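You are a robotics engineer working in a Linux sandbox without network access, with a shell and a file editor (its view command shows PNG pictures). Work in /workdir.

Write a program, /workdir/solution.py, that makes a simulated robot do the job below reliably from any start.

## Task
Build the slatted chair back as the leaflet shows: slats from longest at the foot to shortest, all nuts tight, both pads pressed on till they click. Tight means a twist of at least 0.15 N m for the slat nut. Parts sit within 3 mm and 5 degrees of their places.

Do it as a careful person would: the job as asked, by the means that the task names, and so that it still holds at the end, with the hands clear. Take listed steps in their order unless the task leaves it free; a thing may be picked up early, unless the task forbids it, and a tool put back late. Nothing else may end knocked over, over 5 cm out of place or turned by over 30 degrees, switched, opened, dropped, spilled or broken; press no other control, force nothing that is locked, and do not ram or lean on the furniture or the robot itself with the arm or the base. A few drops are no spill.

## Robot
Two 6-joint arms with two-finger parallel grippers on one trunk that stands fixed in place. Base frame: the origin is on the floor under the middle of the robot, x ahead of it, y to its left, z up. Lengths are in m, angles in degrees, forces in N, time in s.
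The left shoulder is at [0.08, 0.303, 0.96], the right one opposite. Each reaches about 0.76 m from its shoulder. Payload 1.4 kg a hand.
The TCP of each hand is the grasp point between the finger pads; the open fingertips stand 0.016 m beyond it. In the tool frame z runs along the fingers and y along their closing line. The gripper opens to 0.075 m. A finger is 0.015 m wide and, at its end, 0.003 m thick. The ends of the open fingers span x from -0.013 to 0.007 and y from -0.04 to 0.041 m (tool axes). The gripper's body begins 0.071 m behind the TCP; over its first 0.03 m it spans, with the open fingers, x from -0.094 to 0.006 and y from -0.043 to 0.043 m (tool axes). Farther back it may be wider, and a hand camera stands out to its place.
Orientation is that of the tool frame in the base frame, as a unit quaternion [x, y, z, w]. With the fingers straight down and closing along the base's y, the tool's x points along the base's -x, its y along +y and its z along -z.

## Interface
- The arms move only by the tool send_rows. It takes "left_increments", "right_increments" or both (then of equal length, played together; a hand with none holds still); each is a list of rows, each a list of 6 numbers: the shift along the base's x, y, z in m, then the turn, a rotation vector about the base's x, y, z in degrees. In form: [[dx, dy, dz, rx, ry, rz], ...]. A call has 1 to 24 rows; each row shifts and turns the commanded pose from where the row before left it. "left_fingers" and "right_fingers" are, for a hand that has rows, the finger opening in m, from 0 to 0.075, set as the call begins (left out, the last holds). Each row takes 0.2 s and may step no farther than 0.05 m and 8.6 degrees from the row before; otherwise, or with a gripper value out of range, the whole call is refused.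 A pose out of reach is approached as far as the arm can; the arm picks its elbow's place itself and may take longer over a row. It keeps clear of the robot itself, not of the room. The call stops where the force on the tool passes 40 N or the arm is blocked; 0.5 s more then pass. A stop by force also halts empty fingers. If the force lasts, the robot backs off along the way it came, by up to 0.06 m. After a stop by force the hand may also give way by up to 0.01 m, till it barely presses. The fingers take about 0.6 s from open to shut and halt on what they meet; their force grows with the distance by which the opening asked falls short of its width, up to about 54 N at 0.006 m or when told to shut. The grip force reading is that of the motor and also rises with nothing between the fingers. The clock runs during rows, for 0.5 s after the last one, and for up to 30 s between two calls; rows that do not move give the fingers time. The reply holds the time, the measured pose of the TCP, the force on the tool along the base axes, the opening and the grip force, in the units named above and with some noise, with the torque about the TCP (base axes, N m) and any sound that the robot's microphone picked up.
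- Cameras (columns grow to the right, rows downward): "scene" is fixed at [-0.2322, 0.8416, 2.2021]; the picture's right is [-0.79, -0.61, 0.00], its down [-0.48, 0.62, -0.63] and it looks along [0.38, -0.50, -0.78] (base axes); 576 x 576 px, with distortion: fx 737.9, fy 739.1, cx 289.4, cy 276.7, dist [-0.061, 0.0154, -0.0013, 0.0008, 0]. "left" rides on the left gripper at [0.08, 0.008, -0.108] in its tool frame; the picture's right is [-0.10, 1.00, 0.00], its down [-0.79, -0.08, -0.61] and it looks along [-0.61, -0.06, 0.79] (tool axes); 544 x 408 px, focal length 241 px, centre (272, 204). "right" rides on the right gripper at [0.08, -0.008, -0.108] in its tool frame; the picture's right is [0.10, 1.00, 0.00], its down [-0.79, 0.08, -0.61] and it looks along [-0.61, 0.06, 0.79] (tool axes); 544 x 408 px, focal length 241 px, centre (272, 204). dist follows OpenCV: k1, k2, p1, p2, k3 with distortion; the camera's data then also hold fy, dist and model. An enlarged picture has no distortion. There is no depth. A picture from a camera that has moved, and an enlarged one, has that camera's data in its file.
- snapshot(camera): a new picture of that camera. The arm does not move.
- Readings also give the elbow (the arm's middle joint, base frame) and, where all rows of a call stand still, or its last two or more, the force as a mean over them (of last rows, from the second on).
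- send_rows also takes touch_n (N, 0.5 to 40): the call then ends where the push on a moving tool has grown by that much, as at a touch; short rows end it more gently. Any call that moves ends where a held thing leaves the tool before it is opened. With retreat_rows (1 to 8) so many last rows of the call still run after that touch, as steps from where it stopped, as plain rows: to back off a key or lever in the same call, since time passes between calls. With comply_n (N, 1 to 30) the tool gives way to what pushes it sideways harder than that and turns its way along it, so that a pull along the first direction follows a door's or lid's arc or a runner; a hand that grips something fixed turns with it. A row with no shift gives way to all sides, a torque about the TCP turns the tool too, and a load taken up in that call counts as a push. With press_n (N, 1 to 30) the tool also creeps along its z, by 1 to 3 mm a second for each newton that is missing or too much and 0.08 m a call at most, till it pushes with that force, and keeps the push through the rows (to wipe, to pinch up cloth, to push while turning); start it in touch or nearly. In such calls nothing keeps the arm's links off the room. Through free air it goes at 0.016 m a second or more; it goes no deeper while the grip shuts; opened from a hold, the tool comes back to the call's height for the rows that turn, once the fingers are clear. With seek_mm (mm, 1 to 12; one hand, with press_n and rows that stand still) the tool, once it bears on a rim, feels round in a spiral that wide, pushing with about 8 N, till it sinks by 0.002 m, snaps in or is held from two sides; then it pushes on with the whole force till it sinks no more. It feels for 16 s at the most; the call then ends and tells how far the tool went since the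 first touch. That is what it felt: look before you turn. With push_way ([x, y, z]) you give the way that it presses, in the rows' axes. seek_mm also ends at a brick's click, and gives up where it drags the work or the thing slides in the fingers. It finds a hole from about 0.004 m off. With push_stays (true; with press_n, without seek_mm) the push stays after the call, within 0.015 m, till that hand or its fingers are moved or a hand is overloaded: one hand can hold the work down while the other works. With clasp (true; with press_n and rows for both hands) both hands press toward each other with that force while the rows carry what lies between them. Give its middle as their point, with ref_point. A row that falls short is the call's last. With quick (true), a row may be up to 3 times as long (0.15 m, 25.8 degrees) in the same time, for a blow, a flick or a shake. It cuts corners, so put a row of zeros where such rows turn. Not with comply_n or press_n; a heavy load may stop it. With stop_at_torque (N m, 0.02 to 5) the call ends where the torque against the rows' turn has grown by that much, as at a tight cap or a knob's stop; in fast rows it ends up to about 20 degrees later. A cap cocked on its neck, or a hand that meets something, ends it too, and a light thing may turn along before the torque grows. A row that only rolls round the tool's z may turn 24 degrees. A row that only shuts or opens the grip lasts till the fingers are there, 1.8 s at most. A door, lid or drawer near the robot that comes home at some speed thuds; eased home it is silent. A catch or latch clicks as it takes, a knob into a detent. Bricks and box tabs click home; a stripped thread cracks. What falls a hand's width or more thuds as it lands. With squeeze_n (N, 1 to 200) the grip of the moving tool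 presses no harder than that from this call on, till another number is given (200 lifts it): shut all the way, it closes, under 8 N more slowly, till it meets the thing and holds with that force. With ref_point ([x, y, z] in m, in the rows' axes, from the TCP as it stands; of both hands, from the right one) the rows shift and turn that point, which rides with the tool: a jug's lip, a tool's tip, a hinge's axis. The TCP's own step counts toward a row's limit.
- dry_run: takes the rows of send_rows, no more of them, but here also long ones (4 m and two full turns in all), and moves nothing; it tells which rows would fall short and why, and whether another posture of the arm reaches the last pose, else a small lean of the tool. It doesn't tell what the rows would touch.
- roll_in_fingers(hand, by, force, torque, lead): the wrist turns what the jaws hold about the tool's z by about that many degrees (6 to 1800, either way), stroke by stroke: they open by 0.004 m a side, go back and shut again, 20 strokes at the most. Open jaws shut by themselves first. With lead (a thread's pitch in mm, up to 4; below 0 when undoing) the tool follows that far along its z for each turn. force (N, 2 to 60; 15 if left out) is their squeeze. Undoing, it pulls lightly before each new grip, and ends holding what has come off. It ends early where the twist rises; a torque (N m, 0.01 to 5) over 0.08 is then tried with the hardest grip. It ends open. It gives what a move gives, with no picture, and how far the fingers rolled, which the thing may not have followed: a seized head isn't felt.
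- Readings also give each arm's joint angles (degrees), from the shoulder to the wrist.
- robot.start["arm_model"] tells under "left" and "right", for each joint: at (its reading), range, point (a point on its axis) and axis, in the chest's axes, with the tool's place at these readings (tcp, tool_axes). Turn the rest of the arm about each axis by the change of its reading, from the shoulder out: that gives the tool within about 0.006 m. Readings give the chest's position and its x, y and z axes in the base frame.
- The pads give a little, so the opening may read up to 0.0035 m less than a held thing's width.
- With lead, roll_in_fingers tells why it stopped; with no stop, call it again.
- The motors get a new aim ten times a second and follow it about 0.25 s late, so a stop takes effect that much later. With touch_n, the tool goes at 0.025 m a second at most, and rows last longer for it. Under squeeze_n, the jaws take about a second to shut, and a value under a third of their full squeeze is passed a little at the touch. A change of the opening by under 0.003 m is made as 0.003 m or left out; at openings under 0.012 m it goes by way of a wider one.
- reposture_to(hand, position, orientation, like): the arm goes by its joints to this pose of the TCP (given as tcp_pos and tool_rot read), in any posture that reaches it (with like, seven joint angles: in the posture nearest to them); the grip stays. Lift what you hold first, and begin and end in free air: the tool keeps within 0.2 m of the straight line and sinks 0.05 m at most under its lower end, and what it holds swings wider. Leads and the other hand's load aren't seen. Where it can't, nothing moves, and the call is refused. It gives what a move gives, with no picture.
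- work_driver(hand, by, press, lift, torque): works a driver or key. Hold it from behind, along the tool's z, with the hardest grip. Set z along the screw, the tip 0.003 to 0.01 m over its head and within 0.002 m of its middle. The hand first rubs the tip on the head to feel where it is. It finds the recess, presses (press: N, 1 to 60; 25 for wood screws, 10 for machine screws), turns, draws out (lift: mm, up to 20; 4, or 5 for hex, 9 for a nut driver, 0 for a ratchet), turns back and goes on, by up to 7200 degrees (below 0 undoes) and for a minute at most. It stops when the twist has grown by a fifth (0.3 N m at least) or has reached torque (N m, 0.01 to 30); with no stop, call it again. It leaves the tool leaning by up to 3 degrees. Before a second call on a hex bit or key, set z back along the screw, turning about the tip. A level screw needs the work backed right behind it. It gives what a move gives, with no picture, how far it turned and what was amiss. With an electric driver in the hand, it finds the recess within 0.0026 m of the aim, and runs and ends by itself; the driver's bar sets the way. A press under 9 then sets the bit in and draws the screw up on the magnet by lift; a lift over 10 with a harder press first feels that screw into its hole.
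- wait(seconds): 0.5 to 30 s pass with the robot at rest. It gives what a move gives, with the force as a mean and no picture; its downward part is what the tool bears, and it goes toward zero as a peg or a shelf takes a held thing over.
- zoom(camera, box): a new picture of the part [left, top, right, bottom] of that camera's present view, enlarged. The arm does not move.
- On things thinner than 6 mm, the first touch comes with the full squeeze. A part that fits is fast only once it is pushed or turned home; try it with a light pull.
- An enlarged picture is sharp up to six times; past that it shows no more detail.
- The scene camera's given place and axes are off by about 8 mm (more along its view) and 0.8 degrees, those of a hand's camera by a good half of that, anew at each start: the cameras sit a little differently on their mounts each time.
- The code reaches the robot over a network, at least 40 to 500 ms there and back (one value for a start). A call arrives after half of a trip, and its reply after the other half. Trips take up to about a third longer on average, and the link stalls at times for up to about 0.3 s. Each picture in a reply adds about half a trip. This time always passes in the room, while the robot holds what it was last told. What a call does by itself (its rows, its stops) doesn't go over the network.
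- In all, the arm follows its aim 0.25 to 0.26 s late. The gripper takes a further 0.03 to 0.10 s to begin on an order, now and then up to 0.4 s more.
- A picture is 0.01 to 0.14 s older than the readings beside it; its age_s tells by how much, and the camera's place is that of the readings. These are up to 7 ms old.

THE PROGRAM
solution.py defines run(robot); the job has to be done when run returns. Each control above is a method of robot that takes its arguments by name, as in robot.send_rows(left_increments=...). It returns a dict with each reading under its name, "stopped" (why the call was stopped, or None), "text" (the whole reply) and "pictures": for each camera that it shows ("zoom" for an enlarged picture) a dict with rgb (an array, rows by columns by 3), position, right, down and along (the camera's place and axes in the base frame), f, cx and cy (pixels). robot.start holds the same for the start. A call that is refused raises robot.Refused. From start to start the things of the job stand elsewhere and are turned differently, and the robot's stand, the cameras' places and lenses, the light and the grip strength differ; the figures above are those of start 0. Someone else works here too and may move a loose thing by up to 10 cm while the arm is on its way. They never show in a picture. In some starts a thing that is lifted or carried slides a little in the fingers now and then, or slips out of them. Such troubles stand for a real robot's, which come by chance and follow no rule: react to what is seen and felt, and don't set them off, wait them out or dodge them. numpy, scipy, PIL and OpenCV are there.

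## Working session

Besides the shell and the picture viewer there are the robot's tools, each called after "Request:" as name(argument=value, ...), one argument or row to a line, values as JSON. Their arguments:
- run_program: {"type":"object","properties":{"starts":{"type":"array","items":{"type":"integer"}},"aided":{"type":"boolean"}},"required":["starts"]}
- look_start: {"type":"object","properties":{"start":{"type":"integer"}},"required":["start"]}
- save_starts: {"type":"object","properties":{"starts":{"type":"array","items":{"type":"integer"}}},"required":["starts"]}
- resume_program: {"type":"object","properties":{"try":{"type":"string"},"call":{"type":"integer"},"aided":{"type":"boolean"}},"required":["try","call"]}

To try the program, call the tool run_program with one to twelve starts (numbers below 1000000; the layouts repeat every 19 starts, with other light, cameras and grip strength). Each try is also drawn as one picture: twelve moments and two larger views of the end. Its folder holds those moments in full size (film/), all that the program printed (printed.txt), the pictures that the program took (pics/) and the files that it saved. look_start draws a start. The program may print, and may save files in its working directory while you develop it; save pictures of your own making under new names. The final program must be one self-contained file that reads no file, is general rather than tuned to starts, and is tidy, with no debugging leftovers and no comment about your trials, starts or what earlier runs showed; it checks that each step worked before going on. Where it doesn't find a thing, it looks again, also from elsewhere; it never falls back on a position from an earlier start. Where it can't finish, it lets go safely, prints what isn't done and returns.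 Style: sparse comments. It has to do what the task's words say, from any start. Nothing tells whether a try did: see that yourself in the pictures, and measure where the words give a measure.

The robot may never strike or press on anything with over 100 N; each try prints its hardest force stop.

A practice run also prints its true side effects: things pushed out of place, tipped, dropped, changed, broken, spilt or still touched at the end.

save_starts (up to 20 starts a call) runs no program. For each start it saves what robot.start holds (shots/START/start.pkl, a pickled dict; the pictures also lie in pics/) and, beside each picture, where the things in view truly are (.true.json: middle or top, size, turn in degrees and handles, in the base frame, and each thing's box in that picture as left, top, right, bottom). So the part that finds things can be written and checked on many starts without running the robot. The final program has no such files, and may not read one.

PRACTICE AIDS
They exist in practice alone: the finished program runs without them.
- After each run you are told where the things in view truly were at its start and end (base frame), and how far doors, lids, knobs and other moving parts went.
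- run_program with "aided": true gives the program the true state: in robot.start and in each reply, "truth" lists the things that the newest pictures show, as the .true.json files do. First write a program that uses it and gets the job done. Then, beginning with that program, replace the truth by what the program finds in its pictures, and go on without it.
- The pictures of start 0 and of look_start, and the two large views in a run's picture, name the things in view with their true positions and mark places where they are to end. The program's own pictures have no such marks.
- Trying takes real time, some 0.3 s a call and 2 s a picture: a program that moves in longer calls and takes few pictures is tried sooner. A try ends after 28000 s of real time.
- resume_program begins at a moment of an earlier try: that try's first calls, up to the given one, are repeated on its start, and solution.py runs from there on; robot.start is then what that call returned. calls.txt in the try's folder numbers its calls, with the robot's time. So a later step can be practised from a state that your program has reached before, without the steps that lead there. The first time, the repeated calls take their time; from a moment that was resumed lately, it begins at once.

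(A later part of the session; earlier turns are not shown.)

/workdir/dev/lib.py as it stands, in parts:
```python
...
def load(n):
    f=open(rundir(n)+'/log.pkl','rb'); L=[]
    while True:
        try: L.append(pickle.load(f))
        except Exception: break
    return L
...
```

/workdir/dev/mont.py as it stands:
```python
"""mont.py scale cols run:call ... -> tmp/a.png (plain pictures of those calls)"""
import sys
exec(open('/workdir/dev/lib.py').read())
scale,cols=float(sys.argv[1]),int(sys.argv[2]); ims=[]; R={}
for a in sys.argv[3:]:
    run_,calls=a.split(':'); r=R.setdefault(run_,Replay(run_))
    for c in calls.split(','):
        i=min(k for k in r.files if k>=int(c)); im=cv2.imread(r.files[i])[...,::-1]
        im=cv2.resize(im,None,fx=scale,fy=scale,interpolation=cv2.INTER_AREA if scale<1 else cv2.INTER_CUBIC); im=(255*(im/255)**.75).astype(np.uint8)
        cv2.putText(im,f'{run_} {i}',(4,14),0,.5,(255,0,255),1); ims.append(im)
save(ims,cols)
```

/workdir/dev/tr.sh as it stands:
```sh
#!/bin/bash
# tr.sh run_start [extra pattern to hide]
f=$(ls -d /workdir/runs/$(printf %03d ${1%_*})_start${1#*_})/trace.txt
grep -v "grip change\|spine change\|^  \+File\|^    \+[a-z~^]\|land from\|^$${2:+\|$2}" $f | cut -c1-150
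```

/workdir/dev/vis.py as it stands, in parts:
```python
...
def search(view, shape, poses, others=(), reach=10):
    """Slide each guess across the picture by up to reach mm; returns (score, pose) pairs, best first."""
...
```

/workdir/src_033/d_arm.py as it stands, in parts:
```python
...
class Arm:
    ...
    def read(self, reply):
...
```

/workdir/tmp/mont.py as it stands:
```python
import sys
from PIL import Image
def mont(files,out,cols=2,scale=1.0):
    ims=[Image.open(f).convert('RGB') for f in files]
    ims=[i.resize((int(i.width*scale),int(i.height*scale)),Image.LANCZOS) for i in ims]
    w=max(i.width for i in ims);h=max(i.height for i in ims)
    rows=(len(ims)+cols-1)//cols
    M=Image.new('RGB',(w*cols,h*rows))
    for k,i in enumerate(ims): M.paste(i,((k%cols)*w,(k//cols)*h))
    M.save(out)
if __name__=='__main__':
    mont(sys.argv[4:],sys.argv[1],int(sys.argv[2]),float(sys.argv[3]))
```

```bash
cd /workdir; dev/tr.sh 33_18 | awk '/===== nut 4/{f=1} /===== pad 1/{f=0} f' | cut -c1-150 | head -120
```

```text
 958 1681.1 ===== nut 4
 960 1686.9 look right [ 446.62 -336.48] from [ 282.52 -334.88 1023.29] yaw 0.9 slope 20.7
 961 1686.9 recognise nut 0.79 n 326 [ 509.04 -310.06  763.72] yaw 45.7 slope 0.1 moved [-2.96 -0.06  1.76  0.06 -0.04 45.67]
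 961 1686.9 plan [ 509.04 -310.06  763.72] yaw 45.7 slope 0.1 cost 0.1 ('right', 'tool yaw 1 tilt 0 lean 0')
 964 1695.8 recognise nut 0.80 n 314 [ 508.83 -310.63  764.31] yaw 44.4 slope 0.1 moved [-0.22 -0.57  0.59 -0.07 -0.08 -1.28]
 964 1695.8 plan [ 508.83 -310.63  764.31] yaw 44.4 slope 0.1 cost 0.1 ('right', 'tool yaw -1 tilt 0 lean 0')
 967 1701.6 landed    [ 1.7  -0.27  3.25 -0.17 -0.31 -0.05] pulses 0 [-0.92  0.05  0.51]
 968 1703.4 grasp right miss [ 1.63 -0.18  3.09 -0.17 -0.27 -0.03] width 25.1
 971 1705.4 insert right
 974 1709.5 sight: part at [-5.    4.14 18.5   0.74 -0.12]
 977 1715.0 pushed: miss [ 0.64  2.39  1.13  0.08 -0.12  0.34] force [-0.3   0.23  0.88]
 979 1715.0 sight: part at [ 1.63  1.58  6.74 -1.4  -0.26]
 982 1719.6 landed    [ 1.55  0.28  2.13 -0.51  0.   -0.46] pulses 2 [-1.46 -0.46  4.79]
 983 1721.8 pushed: miss [ 1.78  0.48  9.93 -0.47  0.01 -0.08] force [ 0.12  1.3  11.73]
 985 1721.8 sight: part at [ 2.15  0.09  1.15  1.28 -0.32]
 987 1725.8 pushed: miss [ 1.99 -1.    0.36 -0.01  0.06 -0.25] force [ 0.03 -0.25  0.87]
 989 1725.8 sight: part at [ 1.11 -0.96  4.94 -1.13 -0.85]
 993 1731.2 landed    [ 0.36  0.34  0.43 -0.19  0.89  0.  ] pulses 3 [-1.54 -0.41  3.42]
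 994 1733.1 pushed: miss [-0.29 -0.86  5.13 -0.01  0.64 -0.3 ] force [-0.07  0.53  4.85]
 996 1733.1 sight: part at [  3.41   6.96 -15.28   1.32  -0.38]
1000 1738.1 recognise nut 0.81 n 310 [ 326.77 -157.01  792.6 ] yaw -46.4 slope 6.6 moved [ 3.65  7.92 -5.36  6.5  -3.56 45.81]
1003 1741.5 TROUBLE in see_spine : the spine is not where it was
1003 1741.5 recover
1007 1750.2 look right [328.98 -13.92] from [228.76 -99.7  922.32] yaw -1.3 slope 22.1
1007 1750.2 ===== nut 4
1010 1753.2 recognise nut 0.78 n 314 [ 326.73 -158.66  791.94] yaw -93.1 slope 0.8 moved [-0.81 -0.53  4.27  0.77 -0.1  -1.61]
1010 1753.2 sits True [ 1.05 -0.49  6.51  0.77 -0.1  -1.61]
1017 1767.0 landed    [ 0.75 -0.02  0.73 -0.29 -0.5   0.43] pulses 1 [-1.19 -0.86  2.16]
1020 1775.9 twist right True by 230 w 23.4 from [ 0.69 -0.26  0.49] T 0.03 [ 1.6 -0.7  1.9] [(0.764, -91.0), (0.792, 67.0)]
1034 1794.8 landed    [ 1.1  -1.19  2.24 -0.11  0.3  -0.34] pulses 10 [-0.89 -0.66  3.03]
1037 1804.0 twist right True by 229 w 24.4 from [ 1.74 -1.45  2.33] T 0.15 [ 0.8 -0.9  3.3] [(0.764, -92.0), (0.79, -76.0)]
1049 1820.8 landed    [ 1.62  0.28  1.98 -0.14  0.25 -0.33] pulses 8 [-1.11 -0.97  2.99]
1052 1829.8 twist right True by 230 w 23.8 from [ 2.76 -1.08  2.32] T 0.03 [ 1.2 -1.3  2. ] [(0.764, -92.0), (0.79, 155.0)]
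1056 1838.5 landed    [ 0.86  0.21  1.98 -0.59 -0.04 -0.37] pulses 0 [-1.23 -0.88  4.  ]
1059 1848.3 twist right True by 231 w 23.4 from [ 2.2  -0.14  2.25] T 0.06 [ 1.5 -2.   2.4] [(0.764, -92.0), (0.791, 20.0)]
1066 1860.2 landed    [ 0.7  -0.    1.99 -0.4   0.35 -0.4 ] pulses 3 [-1.38 -0.65  4.26]
1068 1861.8    ! ['stopped in row 10 (right hand): the torque grew by the amount asked; the commanded pose is now the measured on']
1068 1864.3 twist right False by 42 w 23.4 from [ 1.59 -0.03  2.24] T -0.02 [-0.1  1.5  3.6] [(0.764, -92.0), (0.791, 73.0)]
1069 1865.7 twist right True by 1 w 23.4 from [1.74 0.93 3.55] T -0.02 [-0.96 -0.5   1.67] [(0.764, -92.0), (0.791, 72.0)]
1070 1867.0 twist right True by 4 w 23.4 from [1.74 0.93 3.55] T 0.03 [-0.89 -0.95  0.41] [(0.764, -92.0), (0.791, 70.0)]
1071 1868.4 twist right True by 7 w 23.4 from [1.74 0.93 3.55] T 0.03 [-1.21 -1.55  0.45] [(0.764, -92.0), (0.791, 67.0)]
1072 1869.8 twist right True by 10 w 23.4 from [1.74 0.93 3.55] T 0.05 [-2.02 -1.07  1.25] [(0.764, -92.0), (0.791, 64.0)]
1082 1884.8 landed    [ 0.99  0.59  1.1   0.03 -0.7  -0.16] pulses 2 [-1.08 -0.88  3.5 ]
1085 1894.8 twist right True by 229 w 23.8 from [ 2.38 -0.8   1.8 ] T 0.07 [ 1.4 -1.7  1.8] [(0.764, -92.0), (0.794, -156.0)]
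1091 1905.7 landed    [ 0.32 -0.23  2.38 -0.06 -0.09 -0.1 ] pulses 2 [-0.69 -0.25  4.25]
1094 1916.5 twist right True by 232 w 20.1 from [1.12 0.05 2.34] T 0.04 [ 1.1 -3.2  4.4] [(0.764, -92.0), (0.79, 89.0)]
1098 1925.4 landed    [ 1.95  0.01  2.69 -0.38 -0.29  0.02] pulses 0 [-2.3  -1.04  5.86]
1100 1926.8    ! ['stopped in row 6 (right hand): the torque grew by the amount asked; the commanded pose is now the measured one']
1100 1928.6 twist right False by 24 w 23.8 from [ 2.63 -0.18  2.7 ] T -0.02 [0.1 1.7 3.3] [(0.764, -92.0), (0.79, 96.0)]
1101 1930.0 twist right True by -1 w 23.4 from [ 2.68 -0.38  4.18] T 0.05 [-1.06  0.02  2.99] [(0.764, -92.0), (0.79, 97.0)]
1102 1931.4 twist right True by 2 w 23.4 from [ 2.68 -0.38  4.18] T 0.04 [-1.82 -0.53  2.3 ] [(0.764, -92.0), (0.79, 94.0)]
1103 1932.8 twist right True by 5 w 23.4 from [ 2.68 -0.38  4.18] T 0.04 [-1.32 -1.18  1.14] [(0.764, -92.0), (0.79, 91.0)]
1104 1934.2 twist right True by 8 w 23.4 from [ 2.68 -0.38  4.18] T 0.0 [-1.61 -0.95  0.9 ] [(0.764, -92.0), (0.79, 88.0)]
1113 1947.2 landed    [ 1.69  0.5   3.47 -0.08 -0.51  0.19] pulses 1 [-2.26 -0.62  6.25]
1116 1956.0 twist right True by 230 w 25.1 from [ 2.71 -1.37  3.82] T 0.13 [ 0.7 -1.6  3.2] [(0.764, -92.0), (0.791, -138.0)]
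1130 1975.0 landed    [ 2.67  1.29  1.78 -0.29 -1.45  0.5 ] pulses 10 [-0.35 -0.43  3.1 ]
1133 1984.3 twist right True by 229 w 23.4 from [ 3.06 -0.96  2.11] T 0.03 [ 1.6 -1.2  1.7] [(0.764, -92.0), (0.792, 68.0)]
1148 2005.3 landed    [-0.01 -0.76  2.9  -0.3  -0.33  0.25] pulses 10 [-1.46 -0.38  5.42]
1151 2011.0    ! ['stopped in row 16 (right hand): the held thing left the tool; the commanded pose is now the measured one']
1151 2016.0 twist right False by 231 w 0.0 from [ 0.58 -0.68  2.82] T -0.01 [ 0.  -0.5  1.2] [(0.764, -92.0), (0.79, 0.0)]
1152 2017.4 twist right True by 3 w 0.0 from [  0.72 -16.89   3.79] T 0.04 [ 2.26 -0.71  0.79] [(0.764, -92.0), (0.79, 0.0)]
1153 2018.6 twist right True by 6 w 0.0 from [  0.72 -16.89   3.79] T 0.0 [ 2.21 -1.08  0.61] [(0.764, -92.0), (0.79, 0.0)]
1153 2018.6 twist right False by 6 w 0.0 from [  0.72 -16.89   3.79] T 0.0 [ 2.21 -1.08  0.61] [(0.764, -92.0), (0.79, 0.0)]
1170 2044.9 landed    [ 2.24  1.84  1.39 -0.55 -0.8   0.51] pulses 8 [0.12 0.05 3.58]
1172 2046.3    ! ['stopped in row 4 (right hand): the torque grew by the amount asked; the commanded pose is now the measured one']
1172 2047.6 twist right False by 6 w 25.1 from [ 0.8  -0.08  1.55] T -0.38 [0.  2.3 2.5] [(0.764, -92.0), (0.79, 0.0)]
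1173 2049.0 twist right True by -2 w 25.1 from [ 0.7  -1.04  2.16] T 0.0 [-1.86 -0.74  2.49] [(0.764, -92.0), (0.79, 2.0)]
1174 2050.6 twist right True by 1 w 25.1 from [ 0.7  -1.04  2.16] T -0.01 [-1.53 -0.29  1.96] [(0.764, -92.0), (0.79, -1.0)]
1175 2052.2 twist right True by 4 w 25.1 from [ 0.7  -1.04  2.16] T 0.01 [-2.47 -0.8   2.62] [(0.764, -92.0), (0.79, -4.0)]
1176 2053.8 twist right True by 7 w 25.1 from [ 0.7  -1.04  2.16] T 0.01 [-2.11 -1.29  2.49] [(0.764, -92.0), (0.79, -7.0)]
1185 2065.8 landed    [ 0.85  0.04  0.35 -0.06 -0.98  0.19] pulses 2 [ 1.11  0.32 -0.71]
1188 2075.0 twist right True by 229 w 24.8 from [0.87 0.05 0.44] T -0.02 [-0.3  1.7  0.7] [(0.764, -92.0), (0.791, 128.0)]
1192 2084.4 landed    [ 0.99  0.31  1.69 -0.51 -0.11  0.23] pulses 0 [-2.29 -1.29  6.05]
1194 2085.6    ! ['stopped in row 11 (right hand): the torque grew by the amount asked; the commanded pose is now the measured on']
1194 2088.8 twist right False by 63 w 23.8 from [1.89 0.51 1.79] T 0.01 [ 0.2 -0.3 -0.6] [(0.764, -92.0), (0.79, 148.0)]
1195 2090.2 twist right True by 0 w 23.8 from [-0.39 -0.    2.44] T 0.31 [-3.42 -1.2   1.15] [(0.764, -92.0), (0.79, 148.0)]
1200 2094.3 TROUBLE in see_spine : the spine is not where it was
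1200 2094.3 recover
1204 2103.9 look right [329.83  -6.76] from [225.79 -93.89 921.7 ] yaw -1.3 slope 22.0
1204 2103.9 ===== nut 4
1207 2106.9 recognise nut 0.80 n 314 [ 322.66 -155.57  790.99] yaw -77.7 slope 0.3 moved [-0.58 -0.13  3.09 -0.28 -0.28 14.29]
1207 2106.9 sits True [ 0.72 -0.09  6.35 -0.28 -0.28 14.29]
1221 2128.0 landed    [ 4.    2.54  5.49  0.3  -0.65  0.06] pulses 8 [-2.   -0.31  7.31]
1223 2129.4    ! ['stopped in row 5 (right hand): the torque grew by the amount asked; the commanded pose is now the measured one']
1223 2131.3 twist right False by 16 w 23.1 from [ 0.71 -1.15  5.62] T 0.01 [-0.6 -0.1  0.3] [(0.764, -92.0), (0.79, 148.0)]
1224 2132.7 twist right True by 1 w 23.1 from [ 0.57 -0.49  6.8 ] T 0.28 [-3.19 -2.09  2.25] [(0.764, -92.0), (0.79, 147.0)]
1225 2134.0 twist right True by 2 w 23.4 from [ 0.57 -0.49  6.8 ] T 0.48 [-3.49 -1.77  2.64] [(0.764, -92.0), (0.79, 147.0)]
1230 2138.2 TROUBLE in see_spine : the spine is not where it was
1230 2138.2 recover
1235 2149.6 look right [328.11  -1.83] from [225.16 -90.38 920.76] yaw -1.3 slope 21.8
1235 2149.6 ===== nut 4
1238 2152.6 recognise nut 0.79 n 314 [ 323.48 -155.34  790.72] yaw -78.8 slope 0.2 moved [ 0.35 -1.06  1.15  0.41 -0.32 13.47]
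1238 2152.6 sits True [ 0.76 -0.99  6.34  0.41 -0.32 13.47]
1245 2166.7 landed    [ 1.73  1.63  3.79  0.07 -0.65  0.09] pulses 1 [-2.04 -0.67  6.26]
1247 2168.2    ! ['stopped in row 5 (right hand): the torque grew by the amount asked; the commanded pose is now the measured one']
1247 2170.6 twist right False by 19 w 23.4 from [ 0.39 -0.87  3.93] T -0.03 [-0.3  0.1  0.8] [(0.764, -92.0), (0.79, 146.0)]
1248 2172.0 twist right True by 0 w 23.4 from [-0.11  0.75  5.04] T 0.32 [-1.79 -1.42  0.77] [(0.764, -92.0), (0.79, 146.0)]
1253 2176.2 recognise nut 0.80 n 320 [ 322.95 -155.08  791.1 ] yaw -80.3 slope 0.3 moved [-1.13  0.98  1.65  0.53  0.71 12.11]
1253 2176.2 sits True [-1.33  1.29  0.91  0.53  0.71 12.11]
```

```bash
cd /workdir; python3 dev/mont.py 0.75 4 33_18:973,974,979,985,989,995,996,999,1000,1002,1003,1007 2>&1 | tail -3; python3 - <<'EOF'
exec(open('/workdir/dev/lib.py').read())
L=load('33_18')
prev=None
for i in range(360,1010):
    for t in L[i][2].get('truth',[]):
        if 'short' in t['name']:
            cur=(t['centre'],t['yaw'],t['tilt'])
            if prev is None or abs(cur[1]-prev[1])>1 or abs(cur[0][2]-prev[0][2])>.0005: print(i,L[i][0],cur)
            prev=cur
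print(L[1000][2]['truth'][0])
EOF
```

```text
360 send_rows ([0.348, -0.152, 0.776], -91.0, 0)
712 send_rows ([0.346, -0.159, 0.781], -93.0, 15)
713 send_rows ([0.345, -0.159, 0.78], -92.0, 16)
994 send_rows ([0.345, -0.161, 0.781], -91.0, 11)
997 send_rows ([0.345, -0.162, 0.78], -91.0, 17)
{'name': 'backrest spine', 'centre': [0.348, -0.003, 0.764], 'size': [0.363, 0.1, 0.049], 'yaw': -91.0, 'tilt': 0, 'foot_top_z': [0.74, 0.789]}
```

View /workdir/tmp/a.png

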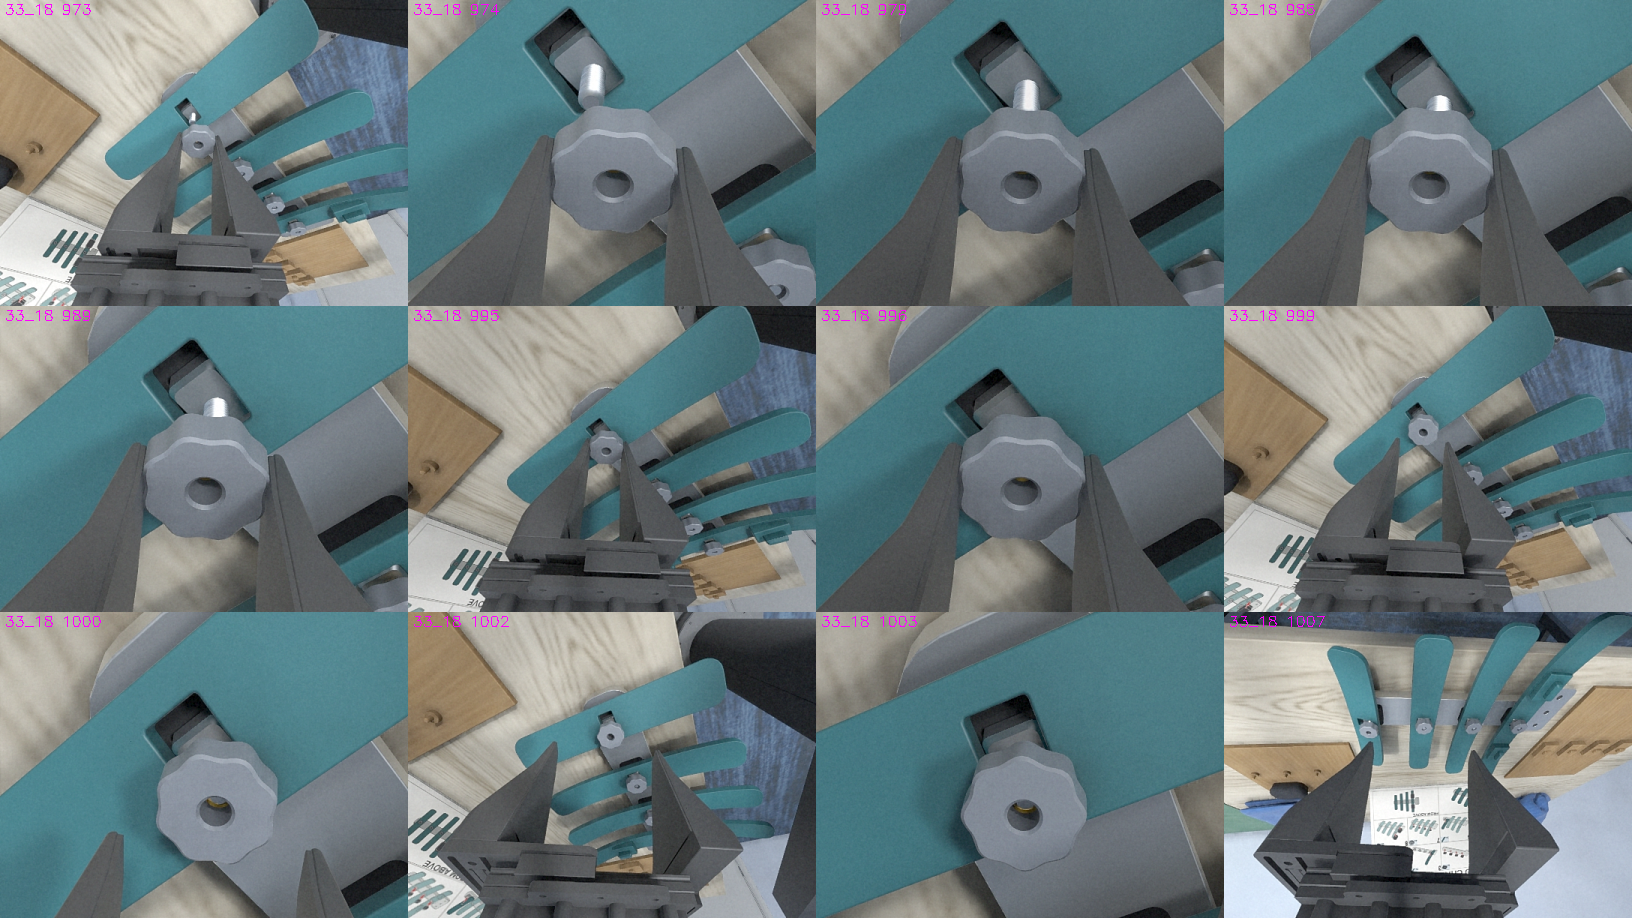

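```bash
cd /workdir; grep -v "grip change" runs/033_start18/trace.txt | awk '$1>=690 && $1<=740' | cut -c1-170 | head -50;  python3 dev/mont.py 0.75 4 33_18:698,699,703,704,707,708,709,710,711,715,716,717 2>&1 | tail -3
```

```text
 692 1199.0 spine change [ 0.19  0.3   0.28 -0.02  0.04  0.02] score 0.80 n 290
 694 1202.7 land from [-0.39  2.38  0.44  0.2  -0.1   0.28]
 696 1205.1 landed    [ 0.49  0.07 -0.32 -0.4  -0.27  0.18] pulses 1 [-1.14 -2.25  0.33]
 698 1206.3    ! ['stopped in row 16 (right hand): the held thing left the tool; the commanded pose is now the measured one']
 698 1211.1 twist right False by 111 w 0.0 from [ 0.77  0.36 -0.43] T -0.02 [-0.6  0.2  0.2] [(0.764, -91.0), (0.783, 133.0)]
 699 1212.5 twist right True by 3 w 0.0 from [-17.23 -14.31   4.7 ] T 0.04 [-2.14 -2.15  0.61] [(0.764, -91.0), (0.783, 133.0)]
 700 1213.9 twist right True by 6 w 0.0 from [-17.23 -14.31   4.7 ] T 0.02 [-1.85 -2.21  0.21] [(0.764, -91.0), (0.783, 133.0)]
 701 1215.3 twist right True by 9 w 0.0 from [-17.23 -14.31   4.7 ] T 0.0 [0.59 0.81 1.56] [(0.764, -91.0), (0.783, 133.0)]
 702 1216.7 twist right True by 12 w 0.0 from [-17.23 -14.31   4.7 ] T 0.01 [1.95 1.88 0.93] [(0.764, -91.0), (0.783, 133.0)]
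 708 1227.2 spine change [ 0.   -0.7  -0.2  -0.01 -0.02 -0.08] score 0.80 n 272
 712 1232.3    ! ['stopped in row 15 (right hand): the held thing left the tool; the commanded pose is now the measured one']
 712 1235.9 twist right False by 105 w 0.0 from [-0.23  0.9   0.75] T -0.01 [-1.2 -1.7 -0.5] [(0.764, -91.0), (0.783, 133.0)]
 713 1237.3 twist right True by 3 w 0.0 from [ 9.58 13.59  3.59] T 0.0 [-2.25 -2.57  0.09] [(0.764, -91.0), (0.783, 133.0)]
 714 1238.7 twist right True by 5 w 0.0 from [ 9.58 13.59  3.59] T 0.05 [-0.83 -0.12  1.72] [(0.764, -91.0), (0.783, 133.0)]
 715 1239.9 twist right True by 9 w 0.0 from [ 9.58 13.59  3.59] T 0.05 [-0.08  0.23  1.5 ] [(0.764, -91.0), (0.783, 133.0)]
 716 1241.3 twist right True by 12 w 0.0 from [ 9.58 13.59  3.59] T -0.02 [-2.38 -2.31  0.12] [(0.764, -91.0), (0.783, 133.0)]
 722 1251.6 spine change [-1.13 -0.76  0.12  0.1  -0.1  -0.35] score 0.75 n 265
 726 1256.7    ! ['stopped in row 17 (right hand): the held thing left the tool; the commanded pose is now the measured one']
 726 1261.3 twist right False by 111 w 0.0 from [0.67 1.1  0.43] T 0.01 [0.1 0.1 0.4] [(0.764, -91.0), (0.783, 133.0)]
 727 1262.7 twist right True by 3 w 0.0 from [-16.87 -12.56   5.51] T 0.01 [-2.27 -2.35  0.47] [(0.764, -91.0), (0.783, 133.0)]
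 728 1264.1 twist right True by 6 w 0.0 from [-16.87 -12.56   5.51] T 0.01 [-2.69 -3.06  0.76] [(0.764, -91.0), (0.783, 133.0)]
 729 1265.5 twist right True by 9 w 0.0 from [-16.87 -12.56   5.51] T 0.04 [-0.57 -0.89  2.3 ] [(0.764, -91.0), (0.783, 133.0)]
 730 1266.8 twist right True by 11 w 0.0 from [-16.87 -12.56   5.51] T 0.02 [1.72 1.27 1.06] [(0.764, -91.0), (0.783, 133.0)]
 736 1277.2 spine change [ 0.04 -0.06 -0.14  0.04  0.01 -0.03] score 0.74 n 282
 738 1280.9 land from [-1.2   1.92  1.34  0.03  0.    0.37]
 740 1283.3 landed    [ 0.21  0.71  1.75 -0.4  -0.47  0.35] pulses 1 [-1.01 -0.91  0.88]
```

```bash
cd /workdir; cat > dev/nuts.py <<'EOF'
"""nuts.py run: one line per nut: strokes (angle turned; s=torque stop, L=left the tool, t=tested torque)"""
import sys,glob,re
for d in sorted(glob.glob(f'/workdir/runs/{int(sys.argv[1]):03d}_*')):
    cur=None; flag=''; out=[]
    for l in open(d+'/trace.txt'):
        if '=====' in l:
            name=l.split('===== ')[1].strip(); cur=name if 'nut' in name else None
            if cur and (not out or out[-1][0]!=cur): out.append([cur,''])
        if not cur: continue
        if 'torque grew' in l: flag='s'
        if 'left the tool' in l: flag='L'
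        if 'TROUBLE' in l: out[-1][1]+=' !'
        m=re.search(r'twist (\w+) (\w+) by (-?\d+) w (\S+) from .*? T (\S+) .*\[\((.*)\)\]',l)
        if m:
            by,T=int(m[3]),float(m[5]); last=m[6].split('(')[-1]
            if not out[-1][1]: out[-1][1]=m[1][0]
            out[-1][1]+= f' {flag}{by}' if flag else (' .' if T<.13 else f' .({T})') if by>60 else f'/{round(T*100)}'
            flag=''; out[-1][2:]=[last]
    for o in out: print(d.split('start')[1],o[0][-1],*o[1:])
EOF
python3 dev/nuts.py 33 | sed 's/ \. /./g; s/\. \./../g' | cut -c1-200
```

```text
10 1 r...........(0.27)/24/28/31 0.783, 3.0
10 2 r s183/4/2/4/4...s211/7/6/6/9.. s190/8/5/6/4 s196/3/7/3/9.s46/11/49 0.783, -46.0
10 3 r.. s207/7/3/5/6 s93/4/10/18/25/26/25/27/23/30/7.... s209/5/9/7/5 .(0.3)/30/25/25 L101/2/-2/3/-2 L99/4/1/0/2 s4/22/47 0.783, -46.0
10 4 r.... ! s182/12/13/11/11 s209/5/7/4/5.! s65/15/13/19/17/14/19/15/12.s199/8/7/3/6 s164/24/46 0.783, -90.0
11 1 l.. s208/4/1/2/2 s187/5/2/4/4.. s217/4/-1/4/4 s203/3/6/5/2..(0.4)/3/7/15/16/16 L88/2/2/1/-2 L89/1/5/2/3 L94/-1/1/1/2 s28/23/52 0.783, -45.0
11 2  !.s189/9/9/11/10/7/3 s201/5/3/3/5 s194/1/6/4/4 s206/5/4/7/7...s200/10/7/11/5 .(0.22)/24/28/34 0.783, -39.0
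11 3 r.......... s56/14/29/38 0.783, -45.0
11 4 r........ s150/6/9/6/14/10 .(0.28)/28/30/30 L110/5/3/1/4 s4/23/46 0.783, 91.0
13 1 l.......... s51/26/54 0.783, -169.0
13 2  !.........s228/41 0.783, -44.0
13 3 r.........s136/30/57 0.783, -47.0
13 4 r...s203/6/5/8/4.....L172/4/0/2/0 L69/5/0/3/1 L92/2/5/4/1 L85/2/-1/4/1 L83/1/5/0/4 L83/6/2/-1/2 L88/2/1/-3/2 L83/2/-1/-2/2 L88/3/1/4/-1 L91/-2/2/6/7 L86/4/0/1/0 L75/2/0/2/2 s44/27/31 0.783, -48.0
15 1 l...s158/5/7/3/6 s199/3/2/4/5 s195/2/6/4/3 s173/8/11/5/4.. s169/7/5/5/8 s104/24/56 0.783, -45.0
15 2 r.........s200/35 0.783, -60.0
15 3 r s178/5/4/6/5...s201/5/5/5/3.. s202/6/3/5/1.s210/1/31 0.783, -39.0
15 4 r...... s197/6/4/4/4.. s172/20/38 0.783, -135.0
16 1 l.... s196/6/7/5/6.....(0.2)/19/12/12 L73/1/4/1/5 L67/6/-1/6/4 L71/3/1/5/3 L71/4/-1/0/0 L78/0/5/6/3 L74/6/3/-1/0 L68/-1/-4/0/4 L77/2/5/2/2 L66/2/4/2/0 L67/0/3/-1/1 s25/20/51 0.783, -47.0
16 2  ! L221 s158/10/3/5/6 .(0.13)...s183/8/14/8/8....(0.17) L65/2/5/3/3 L109/5/-2/4/3 L103 L0 s26/8/41 0.783, -45.0
16 3 r..........(0.28)/27/32 0.783, -44.0
16 4 r.s195/4/3/7/8.....s179/7/4/6/8..(0.41)/40 0.783, -44.0
17 1 r.......... L170/-1/2/2/4 s10/29 0.783, -46.0
17 2 r.........s182/40 0.783, -45.0
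17 3 r.........s173/19/58 0.783, -46.0
17 4 r.... s213/2/6/5/-1.s204/5/8/4/7.s189/6/5/2/5 s205/17/56 0.783, -136.0
18 1 l..........(0.16) s18/34 0.783, -45.0
18 2 r s203/5/7/4/5.. s177/3/5/8/6.s12/4/3/3/2.....L161/2/4/1/1 L87/3/3/5/2 L111/4/2/0/1 L105/0/5/5/-2 L111/1/1/4/2 L99/1/5/1/1 L99/0/1/2/3 s11/33 0.783, 133.0
18 3 r.s189/2/5/4/6...s192/8/6/6/6.s212/6/8/8/8 s181/5/5/4/4.s12/8/3/5/5 s60/18/41 0.783, 119.0
18 4  !..(0.15).. s42/-2/3/3/5.. s24/5/4/4/0 .(0.13).L231/4/0/0 s6/0/-1/1/1.s63/31 ! s16/28/48 ! s19/32 0.79, 146.0
2 1  ! .(0.13) .(0.13) .(0.13) s151/15/6/7/14......(0.13) L79/3/-2/3/2 L71/2/2/0/-3 L69/5/4/5/2 L77/3/4/-1/3 L83/2/0/-1/3 L87/-1/-1/2/7 L74/5/1/1/4 s17/33 0.783, -43.0
2 2 r..(0.21)/12/20/20..(0.17)/14/15/15......(0.27)/31 0.783, -41.0
2 3 r.........L229/1/0/0 L96/-6/3/5/4 L110/4/2/0/1 L50/6/1/2/3 L110/5/1/4/3 L110/2/7/5/0 L111/2/7/3/-1 L109/6/1/0/3 L111/-1/1/3/4 L99/1/2/2/0 L109/3/1/1/5 s5/20/61 0.783, -45.0
2 4 r..........(0.51)/43 0.783, -46.0
4 1 l.........L233/2/2 s17/21/46 0.783, -45.0
4 2 r s198/4/7/6/7.........s98/30/64 0.783, -47.0
4 3 r..........(0.28)/47 0.783, -45.0
4 4 r.........s179/27/58 0.783, -46.0
5 1 l...s209/8/2/7/6......(0.15) L155/-1/-3/1/3 L75/5/4/0/0 L94/0/2/-1/3 s23/15/52 0.783, -175.0
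5 2 r.......... L156/1/0/7/3 s23/34 0.783, -92.0
5 3 r.........s197/37 0.783, -4.0
5 4 r...... s38/4/3/8/4...s88/22/46 0.783, -46.0
9 1 l.....s202/8/3/6/1...L223/4/-1/4/2 L81/5/3/4/-1 L73/1/2/4/2 L69/2/-2/4/3 L84/2/2/2/2 L86/2/3/2/1 L76/3/3/6/3 L69/3/3/2/6 s31/20/42 0.783, -44.0
9 2  ! s212/6/6/5/3 s204/6/3/3/7........(0.26) L3 L103/0/2/0/3 s19/27/36 0.783, -44.0
9 3 r.!.....s5/4/3/5/6.... L141/6/5/1/4 L133/1/4/0/3 L94/6/1/4/2 L97/4/3/5/3 L99/5/2/3/0 L100/1/1/6/5 s8/25/54 0.783, -44.0
9 4 r..........(0.53)/53 0.783, 1.0
```

```bash
cd /workdir; wc -l src/*.py; cat src/d_arm.py | head -330
```

```text
   86 src/a_math.py
  225 src/b_shapes.py
  230 src/c_vision.py
  265 src/d_arm.py
  203 src/e_parts.py
  167 src/f_job.py
  490 src/g_job.py
 1666 total
class Trouble(Exception):
    """A step did not work."""


class Chain:
    """The arm as its motors read it."""

    def __init__(self, start, hand):
        model, chest = start['arm_model'][hand], np.round(start['chest position'], 3)
        self.used = [j for j, axis in enumerate(model['axis']) if np.any(axis)]
        self.at = np.radians(model['at'])[self.used]
        self.low, self.high = np.radians(model['range'])[self.used].T
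        self.point = np.array(model['point'])[self.used] + chest
        self.axis = unit(np.array(model['axis'])[self.used])
        self.tool = pose(Rotation.from_matrix(np.array(model['tool_axes']).T).as_matrix(), model['tcp'] + chest)

    def forward(self, q, jacobian=False):
        R, t, points, axes = np.eye(3), np.zeros(3), [], []
        for p, a, angle in zip(self.point, self.axis, q - self.at):
            points.append(R @ p + t)
            axes.append(R @ a)
            R = R @ rot(a * angle)
            t = points[-1] - R @ p
        T = pose(R, t) @ self.tool
        return (T, np.c_[np.cross(axes, T[:3, 3] - points), axes].T) if jacobian else T

    def solve(self, T, q):
        for k in range(20):
            F, J = self.forward(q, True)
            e = gap(T, F)
            if np.abs(e).max() < 1e-6:
                return q
            d = J.T @ np.linalg.solve(J @ J.T + 1e-7 * np.eye(6), e)
            q = q + d * min(1, .6 / np.abs(d).max())
            if q[2] < 20 * DEG and k > 4:
                break
            q[2] = max(q[2], 20 * DEG)
        return None


class Arm:
    BASE, JOINTS, MOUNT, SLACK = (slice(k, k + 6) for k in range(0, 24, 6))
    USUAL = np.r_[np.zeros(18), np.array([.12, 0, 0, 0, .12, .12]) * DEG]
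    SPREAD = np.r_[[8 * MM] * 3, [1 * DEG] * 3, [2.5 * DEG] * 6, [5 * MM] * 3, [.6 * DEG] * 3,
                   np.array([.06, .02, .02, .03, .06, .06]) * DEG]

    def __init__(self, link, name):
        self.link, self.name, self.chain = link, name, Chain(link.reply, name)
        self.side = 1 if name == 'left' else -1
        self.mount = shift(80, 8 * self.side, -108) @ turn(z=5.6 * self.side) @ turn(y=-37.74) @ turn(z=90)
        self.eye, self.eye_doubt = self.mount.copy(), 8
        self.errors, self.wood = self.USUAL.copy(), np.array([-.25, -.07, 5.])
        self.q, self.aim = self.chain.at.copy(), self.chain.at.copy()
        self.play, self.way = np.zeros(6), np.zeros(6)
        self.bias, self.lag = np.zeros(6), np.array([.27, 1.1, .6, .55, .55, .5]) * DEG
        self.doubt = np.tile(np.diag([.3, .25]) ** 2, (6, 1, 1))
        self.kick = np.full((2, 6), .2 * DEG)
        self.held = self.grip = None
        self.astray = False
        self.read(link.reply)

    def read(self, reply):
        def value(key):
            return np.array(reply[f'{self.name}_{key}'])
        q = np.radians(value('joint angles'))[self.chain.used]
        F, J = self.chain.forward(q, True)
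        W = np.repeat([.1 * MM, .05 * DEG], 3) ** -2.
        miss = gap(pose(Rotation.from_quat(value('tool_rot')).as_matrix(), value('tcp_pos')), F)
        q += np.linalg.solve((J.T * W) @ J + np.eye(6) / (.06 * DEG) ** 2, J.T @ (W * miss))
        self.q, self.play = q, np.clip(self.play + (q - self.q) / (.12 * DEG), -1, 1)
        self.width = float(value('gripper_width')) / MM
        self.force = np.array(reply.get(f'{self.name}_mean force', value('ft_force')))
        self.torque = value('torque')[2]

    def camera(self, q=None, play=None, errors=None):
        q, play = (self.q, self.play) if q is None else (q, play)
        x = self.errors if errors is None else errors
        flange = self.chain.forward(q + x[self.JOINTS] - x[self.SLACK] * play)
        return nudge(np.eye(4), x[self.BASE]) @ flange @ self.mount @ nudge(np.eye(4), x[self.MOUNT])

    def tool(self, q=None):
        return self.camera(q, self.play) @ inv(self.eye)

    def joints(self, T, near=None, margin=0):
        """The motor angles that truly put the tool at T; None if it is out of reach."""
        x, chain = self.errors, self.chain
        flange = inv(nudge(np.eye(4), x[self.BASE])) @ T @ self.eye @ inv(self.mount @ nudge(np.eye(4), x[self.MOUNT]))
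        offset = x[self.JOINTS] - x[self.SLACK] * self.play
        if near is None:
            dx, dy = (flange @ shift(z=-200))[:2, 3] - chain.point[0, :2]
            swing = np.arctan2(dy, dx) / DEG
            roll = (heading(flange @ turn(y=180)) - swing + 180) % 360 - 180
            if abs(roll) > 135 or np.hypot(dx, dy) > .6:
                return None
            near = np.radians([-swing * self.side, 45, 75, 60, 90, roll * self.side])
        q = chain.solve(flange, near + offset)
        if q is None:
            return None
        q -= offset
        x, y, z = (chain.forward(q) @ shift(-38, 0, -86))[:3, 3]
        from_trunk = norm(np.maximum([x - .11, abs(y) - .41, z - .865], 0)) / MM
        low, high = np.maximum(chain.low / DEG + 1.5, [-90, -24, 27, -90, 0, -180]), np.minimum(chain.high / DEG - 1.5, 154)
        room = np.minimum(q / DEG - low, high - q / DEG) / [1, 1, 2, 1, 1, 1]
        return q if room.min() > margin and from_trunk > 130 + 2 * margin else None

    def effort(self, T, margin):
        """How awkward it is to hold the tool at T."""
        q = self.joints(T, margin=margin) if -.48 < T[2, 0] < .3 and abs(T[2, 1]) < .35 else None
        return np.inf if q is None else (q[5] / (130 * DEG)) ** 2 + (max(0, 55 - q[2] / DEG) / 25) ** 2

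    def picture(self, call, **arguments):
        pictures = self.link.ask(call, camera=self.name, **arguments)['pictures']
        return View(pictures['zoom' if call == 'zoom' else self.name], self)

    def snapshot(self):
        view = self.picture('snapshot')
        self.wood = view.wood
        return view

    def zoom(self, wide, point, radius):
        P = move(inv(self.camera()), point)
        half = wide.size * np.clip(radius * MM * wide.f / max(P[2], .02) / wide.size[1], 1 / 12, 1 / 2.5)
        middle = np.clip(wide.project(P), half, wide.size - half)
        return self.picture('zoom', box=[int(v) for v in np.r_[middle - half, middle + half]])

    def look(self, point, radius):
        wide = self.snapshot()
        return [wide, self.zoom(wide, point, radius)]

    def send(self, aims, fingers=None, **options):
        frames = [self.chain.forward(q) for q in [self.aim, *aims]]
        rows = [(gap(B, A) / np.repeat([1, DEG], 3)).tolist() for A, B in itertools.pairwise(frames)]
        if fingers is not None:
            options[f'{self.name}_fingers'] = float(np.clip(fingers * MM, 0, .075))
        reply = self.link.call('send_rows', **{f'{self.name}_increments': rows}, **options)
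        self.aim = np.array(aims[-1])
        if reply['stopped'] or 'out of reach' in reply['text']:
            self.aim, self.astray = self.q + self.bias * ('now the measured one' not in reply['text']), True
            return False
        return True

    def rest(self, rows=3, **options):
        return self.send([self.aim] * rows, **options)

    def steps(self, a, b, mm):
        e = gap(self.chain.forward(b), self.chain.forward(a))
        size = max(norm(e[:3]) / MM, norm(e[3:]) / DEG * 5, np.abs(b - a).max() / DEG * 3.5)
        n = max(1, int(np.ceil(size / mm)))
        return [a + (b - a) * (k + 1) / n for k in range(n)]

    def follow(self, path, speed=38, still=3, free=True, wait=0, **options):
        """Run through the joint angles of path, aiming beyond them by as much as friction holds each joint back."""
        aims, last = [self.aim] * (1 + wait), self.q
        for q in path:
            moving = np.abs(q - last) > .03 * DEG
            self.way = np.where(moving, np.sign(q - last), self.way)
            ahead = self.bias + self.lag * self.way * np.where(moving, 1, .6)
            if np.abs(last + ahead - aims[-1]).max() > .6 * DEG:
                aims += self.steps(aims[-1], last + ahead, 38)
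            aims += self.steps(aims[-1], q + ahead, speed)
            before, last = last, q
        aims = aims[1:] + aims[-1:] * still
        if not all(self.send(part, **options) for part in np.array_split(aims, (len(aims) + 23) // 24)):
            return False
        if free and still > 1 and not self.astray:
            self.learn(before)
        return True

    def learn(self, before):
        """Update each joint's friction and sag from where it came to rest."""
        for j in np.where((self.q - before) * self.way > .1 * DEG)[0]:
            h, P = np.array([1, self.way[j]]), self.doubt[j] + np.diag([.04, .015]) ** 2
            gain = P @ h / (h @ P @ h + .2 ** 2)
            self.doubt[j] = P - np.outer(gain, h @ P)
            miss = self.aim[j] - self.q[j] - self.bias[j] - self.lag[j] * self.way[j]
            self.bias[j] += gain[0] * miss
            self.lag[j] = np.clip(self.lag[j] + gain[1] * miss, .1 * DEG, 3 * DEG)

    def reset(self):
        """Give the robot a known aim again; only in free air."""
        aim, like = self.q + self.bias, np.zeros(7)
        T, like[self.chain.used] = self.chain.forward(aim), aim / DEG
        self.link.call('reposture_to', hand=self.name, position=T[:3, 3].tolist(), like=like.tolist(),
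                       orientation=Rotation.from_matrix(T[:3, :3]).as_quat().tolist())
        self.aim, self.astray = aim, False

    def line(self, start, T):
        """Joint angles along the straight line from the angles start to the pose T."""
        end = self.joints(T)
        if end is None:
            raise Trouble(f'the {self.name} hand does not reach')
        first, path = self.tool(start), []
        n = int(max(norm(T[:3, 3] - first[:3, 3]) / .075, np.abs(end - start).max() / (21 * DEG))) + 1
        for t in np.arange(1, n) / n:
            q = start + t * (end - start)
            straight = self.joints(pose(self.tool(q)[:3, :3], first[:3, 3] + t * (T - first)[:3, 3]), q)
            path.append(q if straight is None else straight)
        return path + [end]

    def go(self, *poses, **options):
        path = [self.q]
        for T in poses:
            path += self.line(path[-1], T)
        return self.follow(path[1:], **options)

    def jacobian(self, grip):
        here = self.tool() @ grip
        return np.array([gap(self.tool(self.q + 1e-3 * d) @ grip, here) for d in np.eye(6)]).T / 1e-3

    def pulse(self, step):
        """Turn joints by less than friction allows in a steady move, with a brief pull."""
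        way, before, centre = np.sign(step), self.q, self.q + self.bias
        j = (way > 0).astype(int), np.arange(6)
        self.way = np.zeros(6)
        self.send([centre + way * (self.lag + self.kick[j]) + 2.5 * step, centre])
        self.kick[j] = np.minimum(self.kick[j] + np.clip(way * (step - self.q + before), -.15 * DEG, .2 * DEG), 1.2 * DEG)

    def land(self, T, grip, beyond=3, within=.22):
        """Aim with the wrist, then lower the point grip of the tool through T with the shoulder alone."""
        for tolerance in within + np.linspace(0, .28, 10):
            e, J = gap(T, self.tool() @ grip), self.jacobian(grip)
            miss, step = e - J[:, 1] * e[2] / J[2, 1], np.zeros(6)
            square = abs(miss[5]) < 4 * within * DEG
            if square and norm(miss[:2]) < tolerance * MM:
                break
            axes, joints = ([0, 1, 2], [1, 3, 4]) if square else ([0, 1, 2, 5], [1, 3, 4, 5])
            step[joints] = np.linalg.solve(J[np.ix_(axes, joints)], e[axes])
            step[1] = 0
            self.pulse(np.clip(step, -.8 * DEG, .8 * DEG) * (np.abs(step) > .04 * DEG))
        self.way = np.zeros(6)
        self.follow([self.q + np.eye(6)[1] * (e[2] - beyond * MM) / J[2, 1]], speed=2.5, still=2, free=False)

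    def settle(self, T, within):
        """Make up for what the last move fell short of the tool pose T."""
        if norm((self.tool() - T)[:3, 3]) > 1.5 * within * MM:
            self.land(T, np.eye(4), 0, within)

    def press(self, newtons, until_click=False):
        """Push straight down, harder and harder, until the hand bears with this force."""
        while self.force[2] < newtons and not (until_click and self.link.clicks):
            deeper = self.joints(shift(z=-np.clip(newtons - self.force[2], 4, 9)) @ self.tool(self.aim), self.aim)
            if deeper is None or (self.tool() - self.tool(deeper))[2, 3] > .12:
                return
            if not self.send(self.steps(self.aim, deeper, 4.6) + [deeper] * 2):
                raise Trouble(f'the {self.name} arm was stopped while it pressed')


class Link:
    def __init__(self, robot):
        self.robot, self.reply, self.clicks = robot, robot.start, 0
        self.arms = [Arm(self, name) for name in ('left', 'right')]

    def ask(self, name, **arguments):
        try:
            reply = getattr(self.robot, name)(**arguments)
        except self.robot.Refused as refusal:
            raise Trouble(f'the robot refused: {refusal}') from refusal
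        self.clicks += len(re.findall('heard:.*(snap|click)', reply['text']))
        return reply

    def call(self, name, **arguments):
        self.reply = self.ask(name, **arguments)
        for arm in self.arms:
            arm.read(self.reply)
        return self.reply
```

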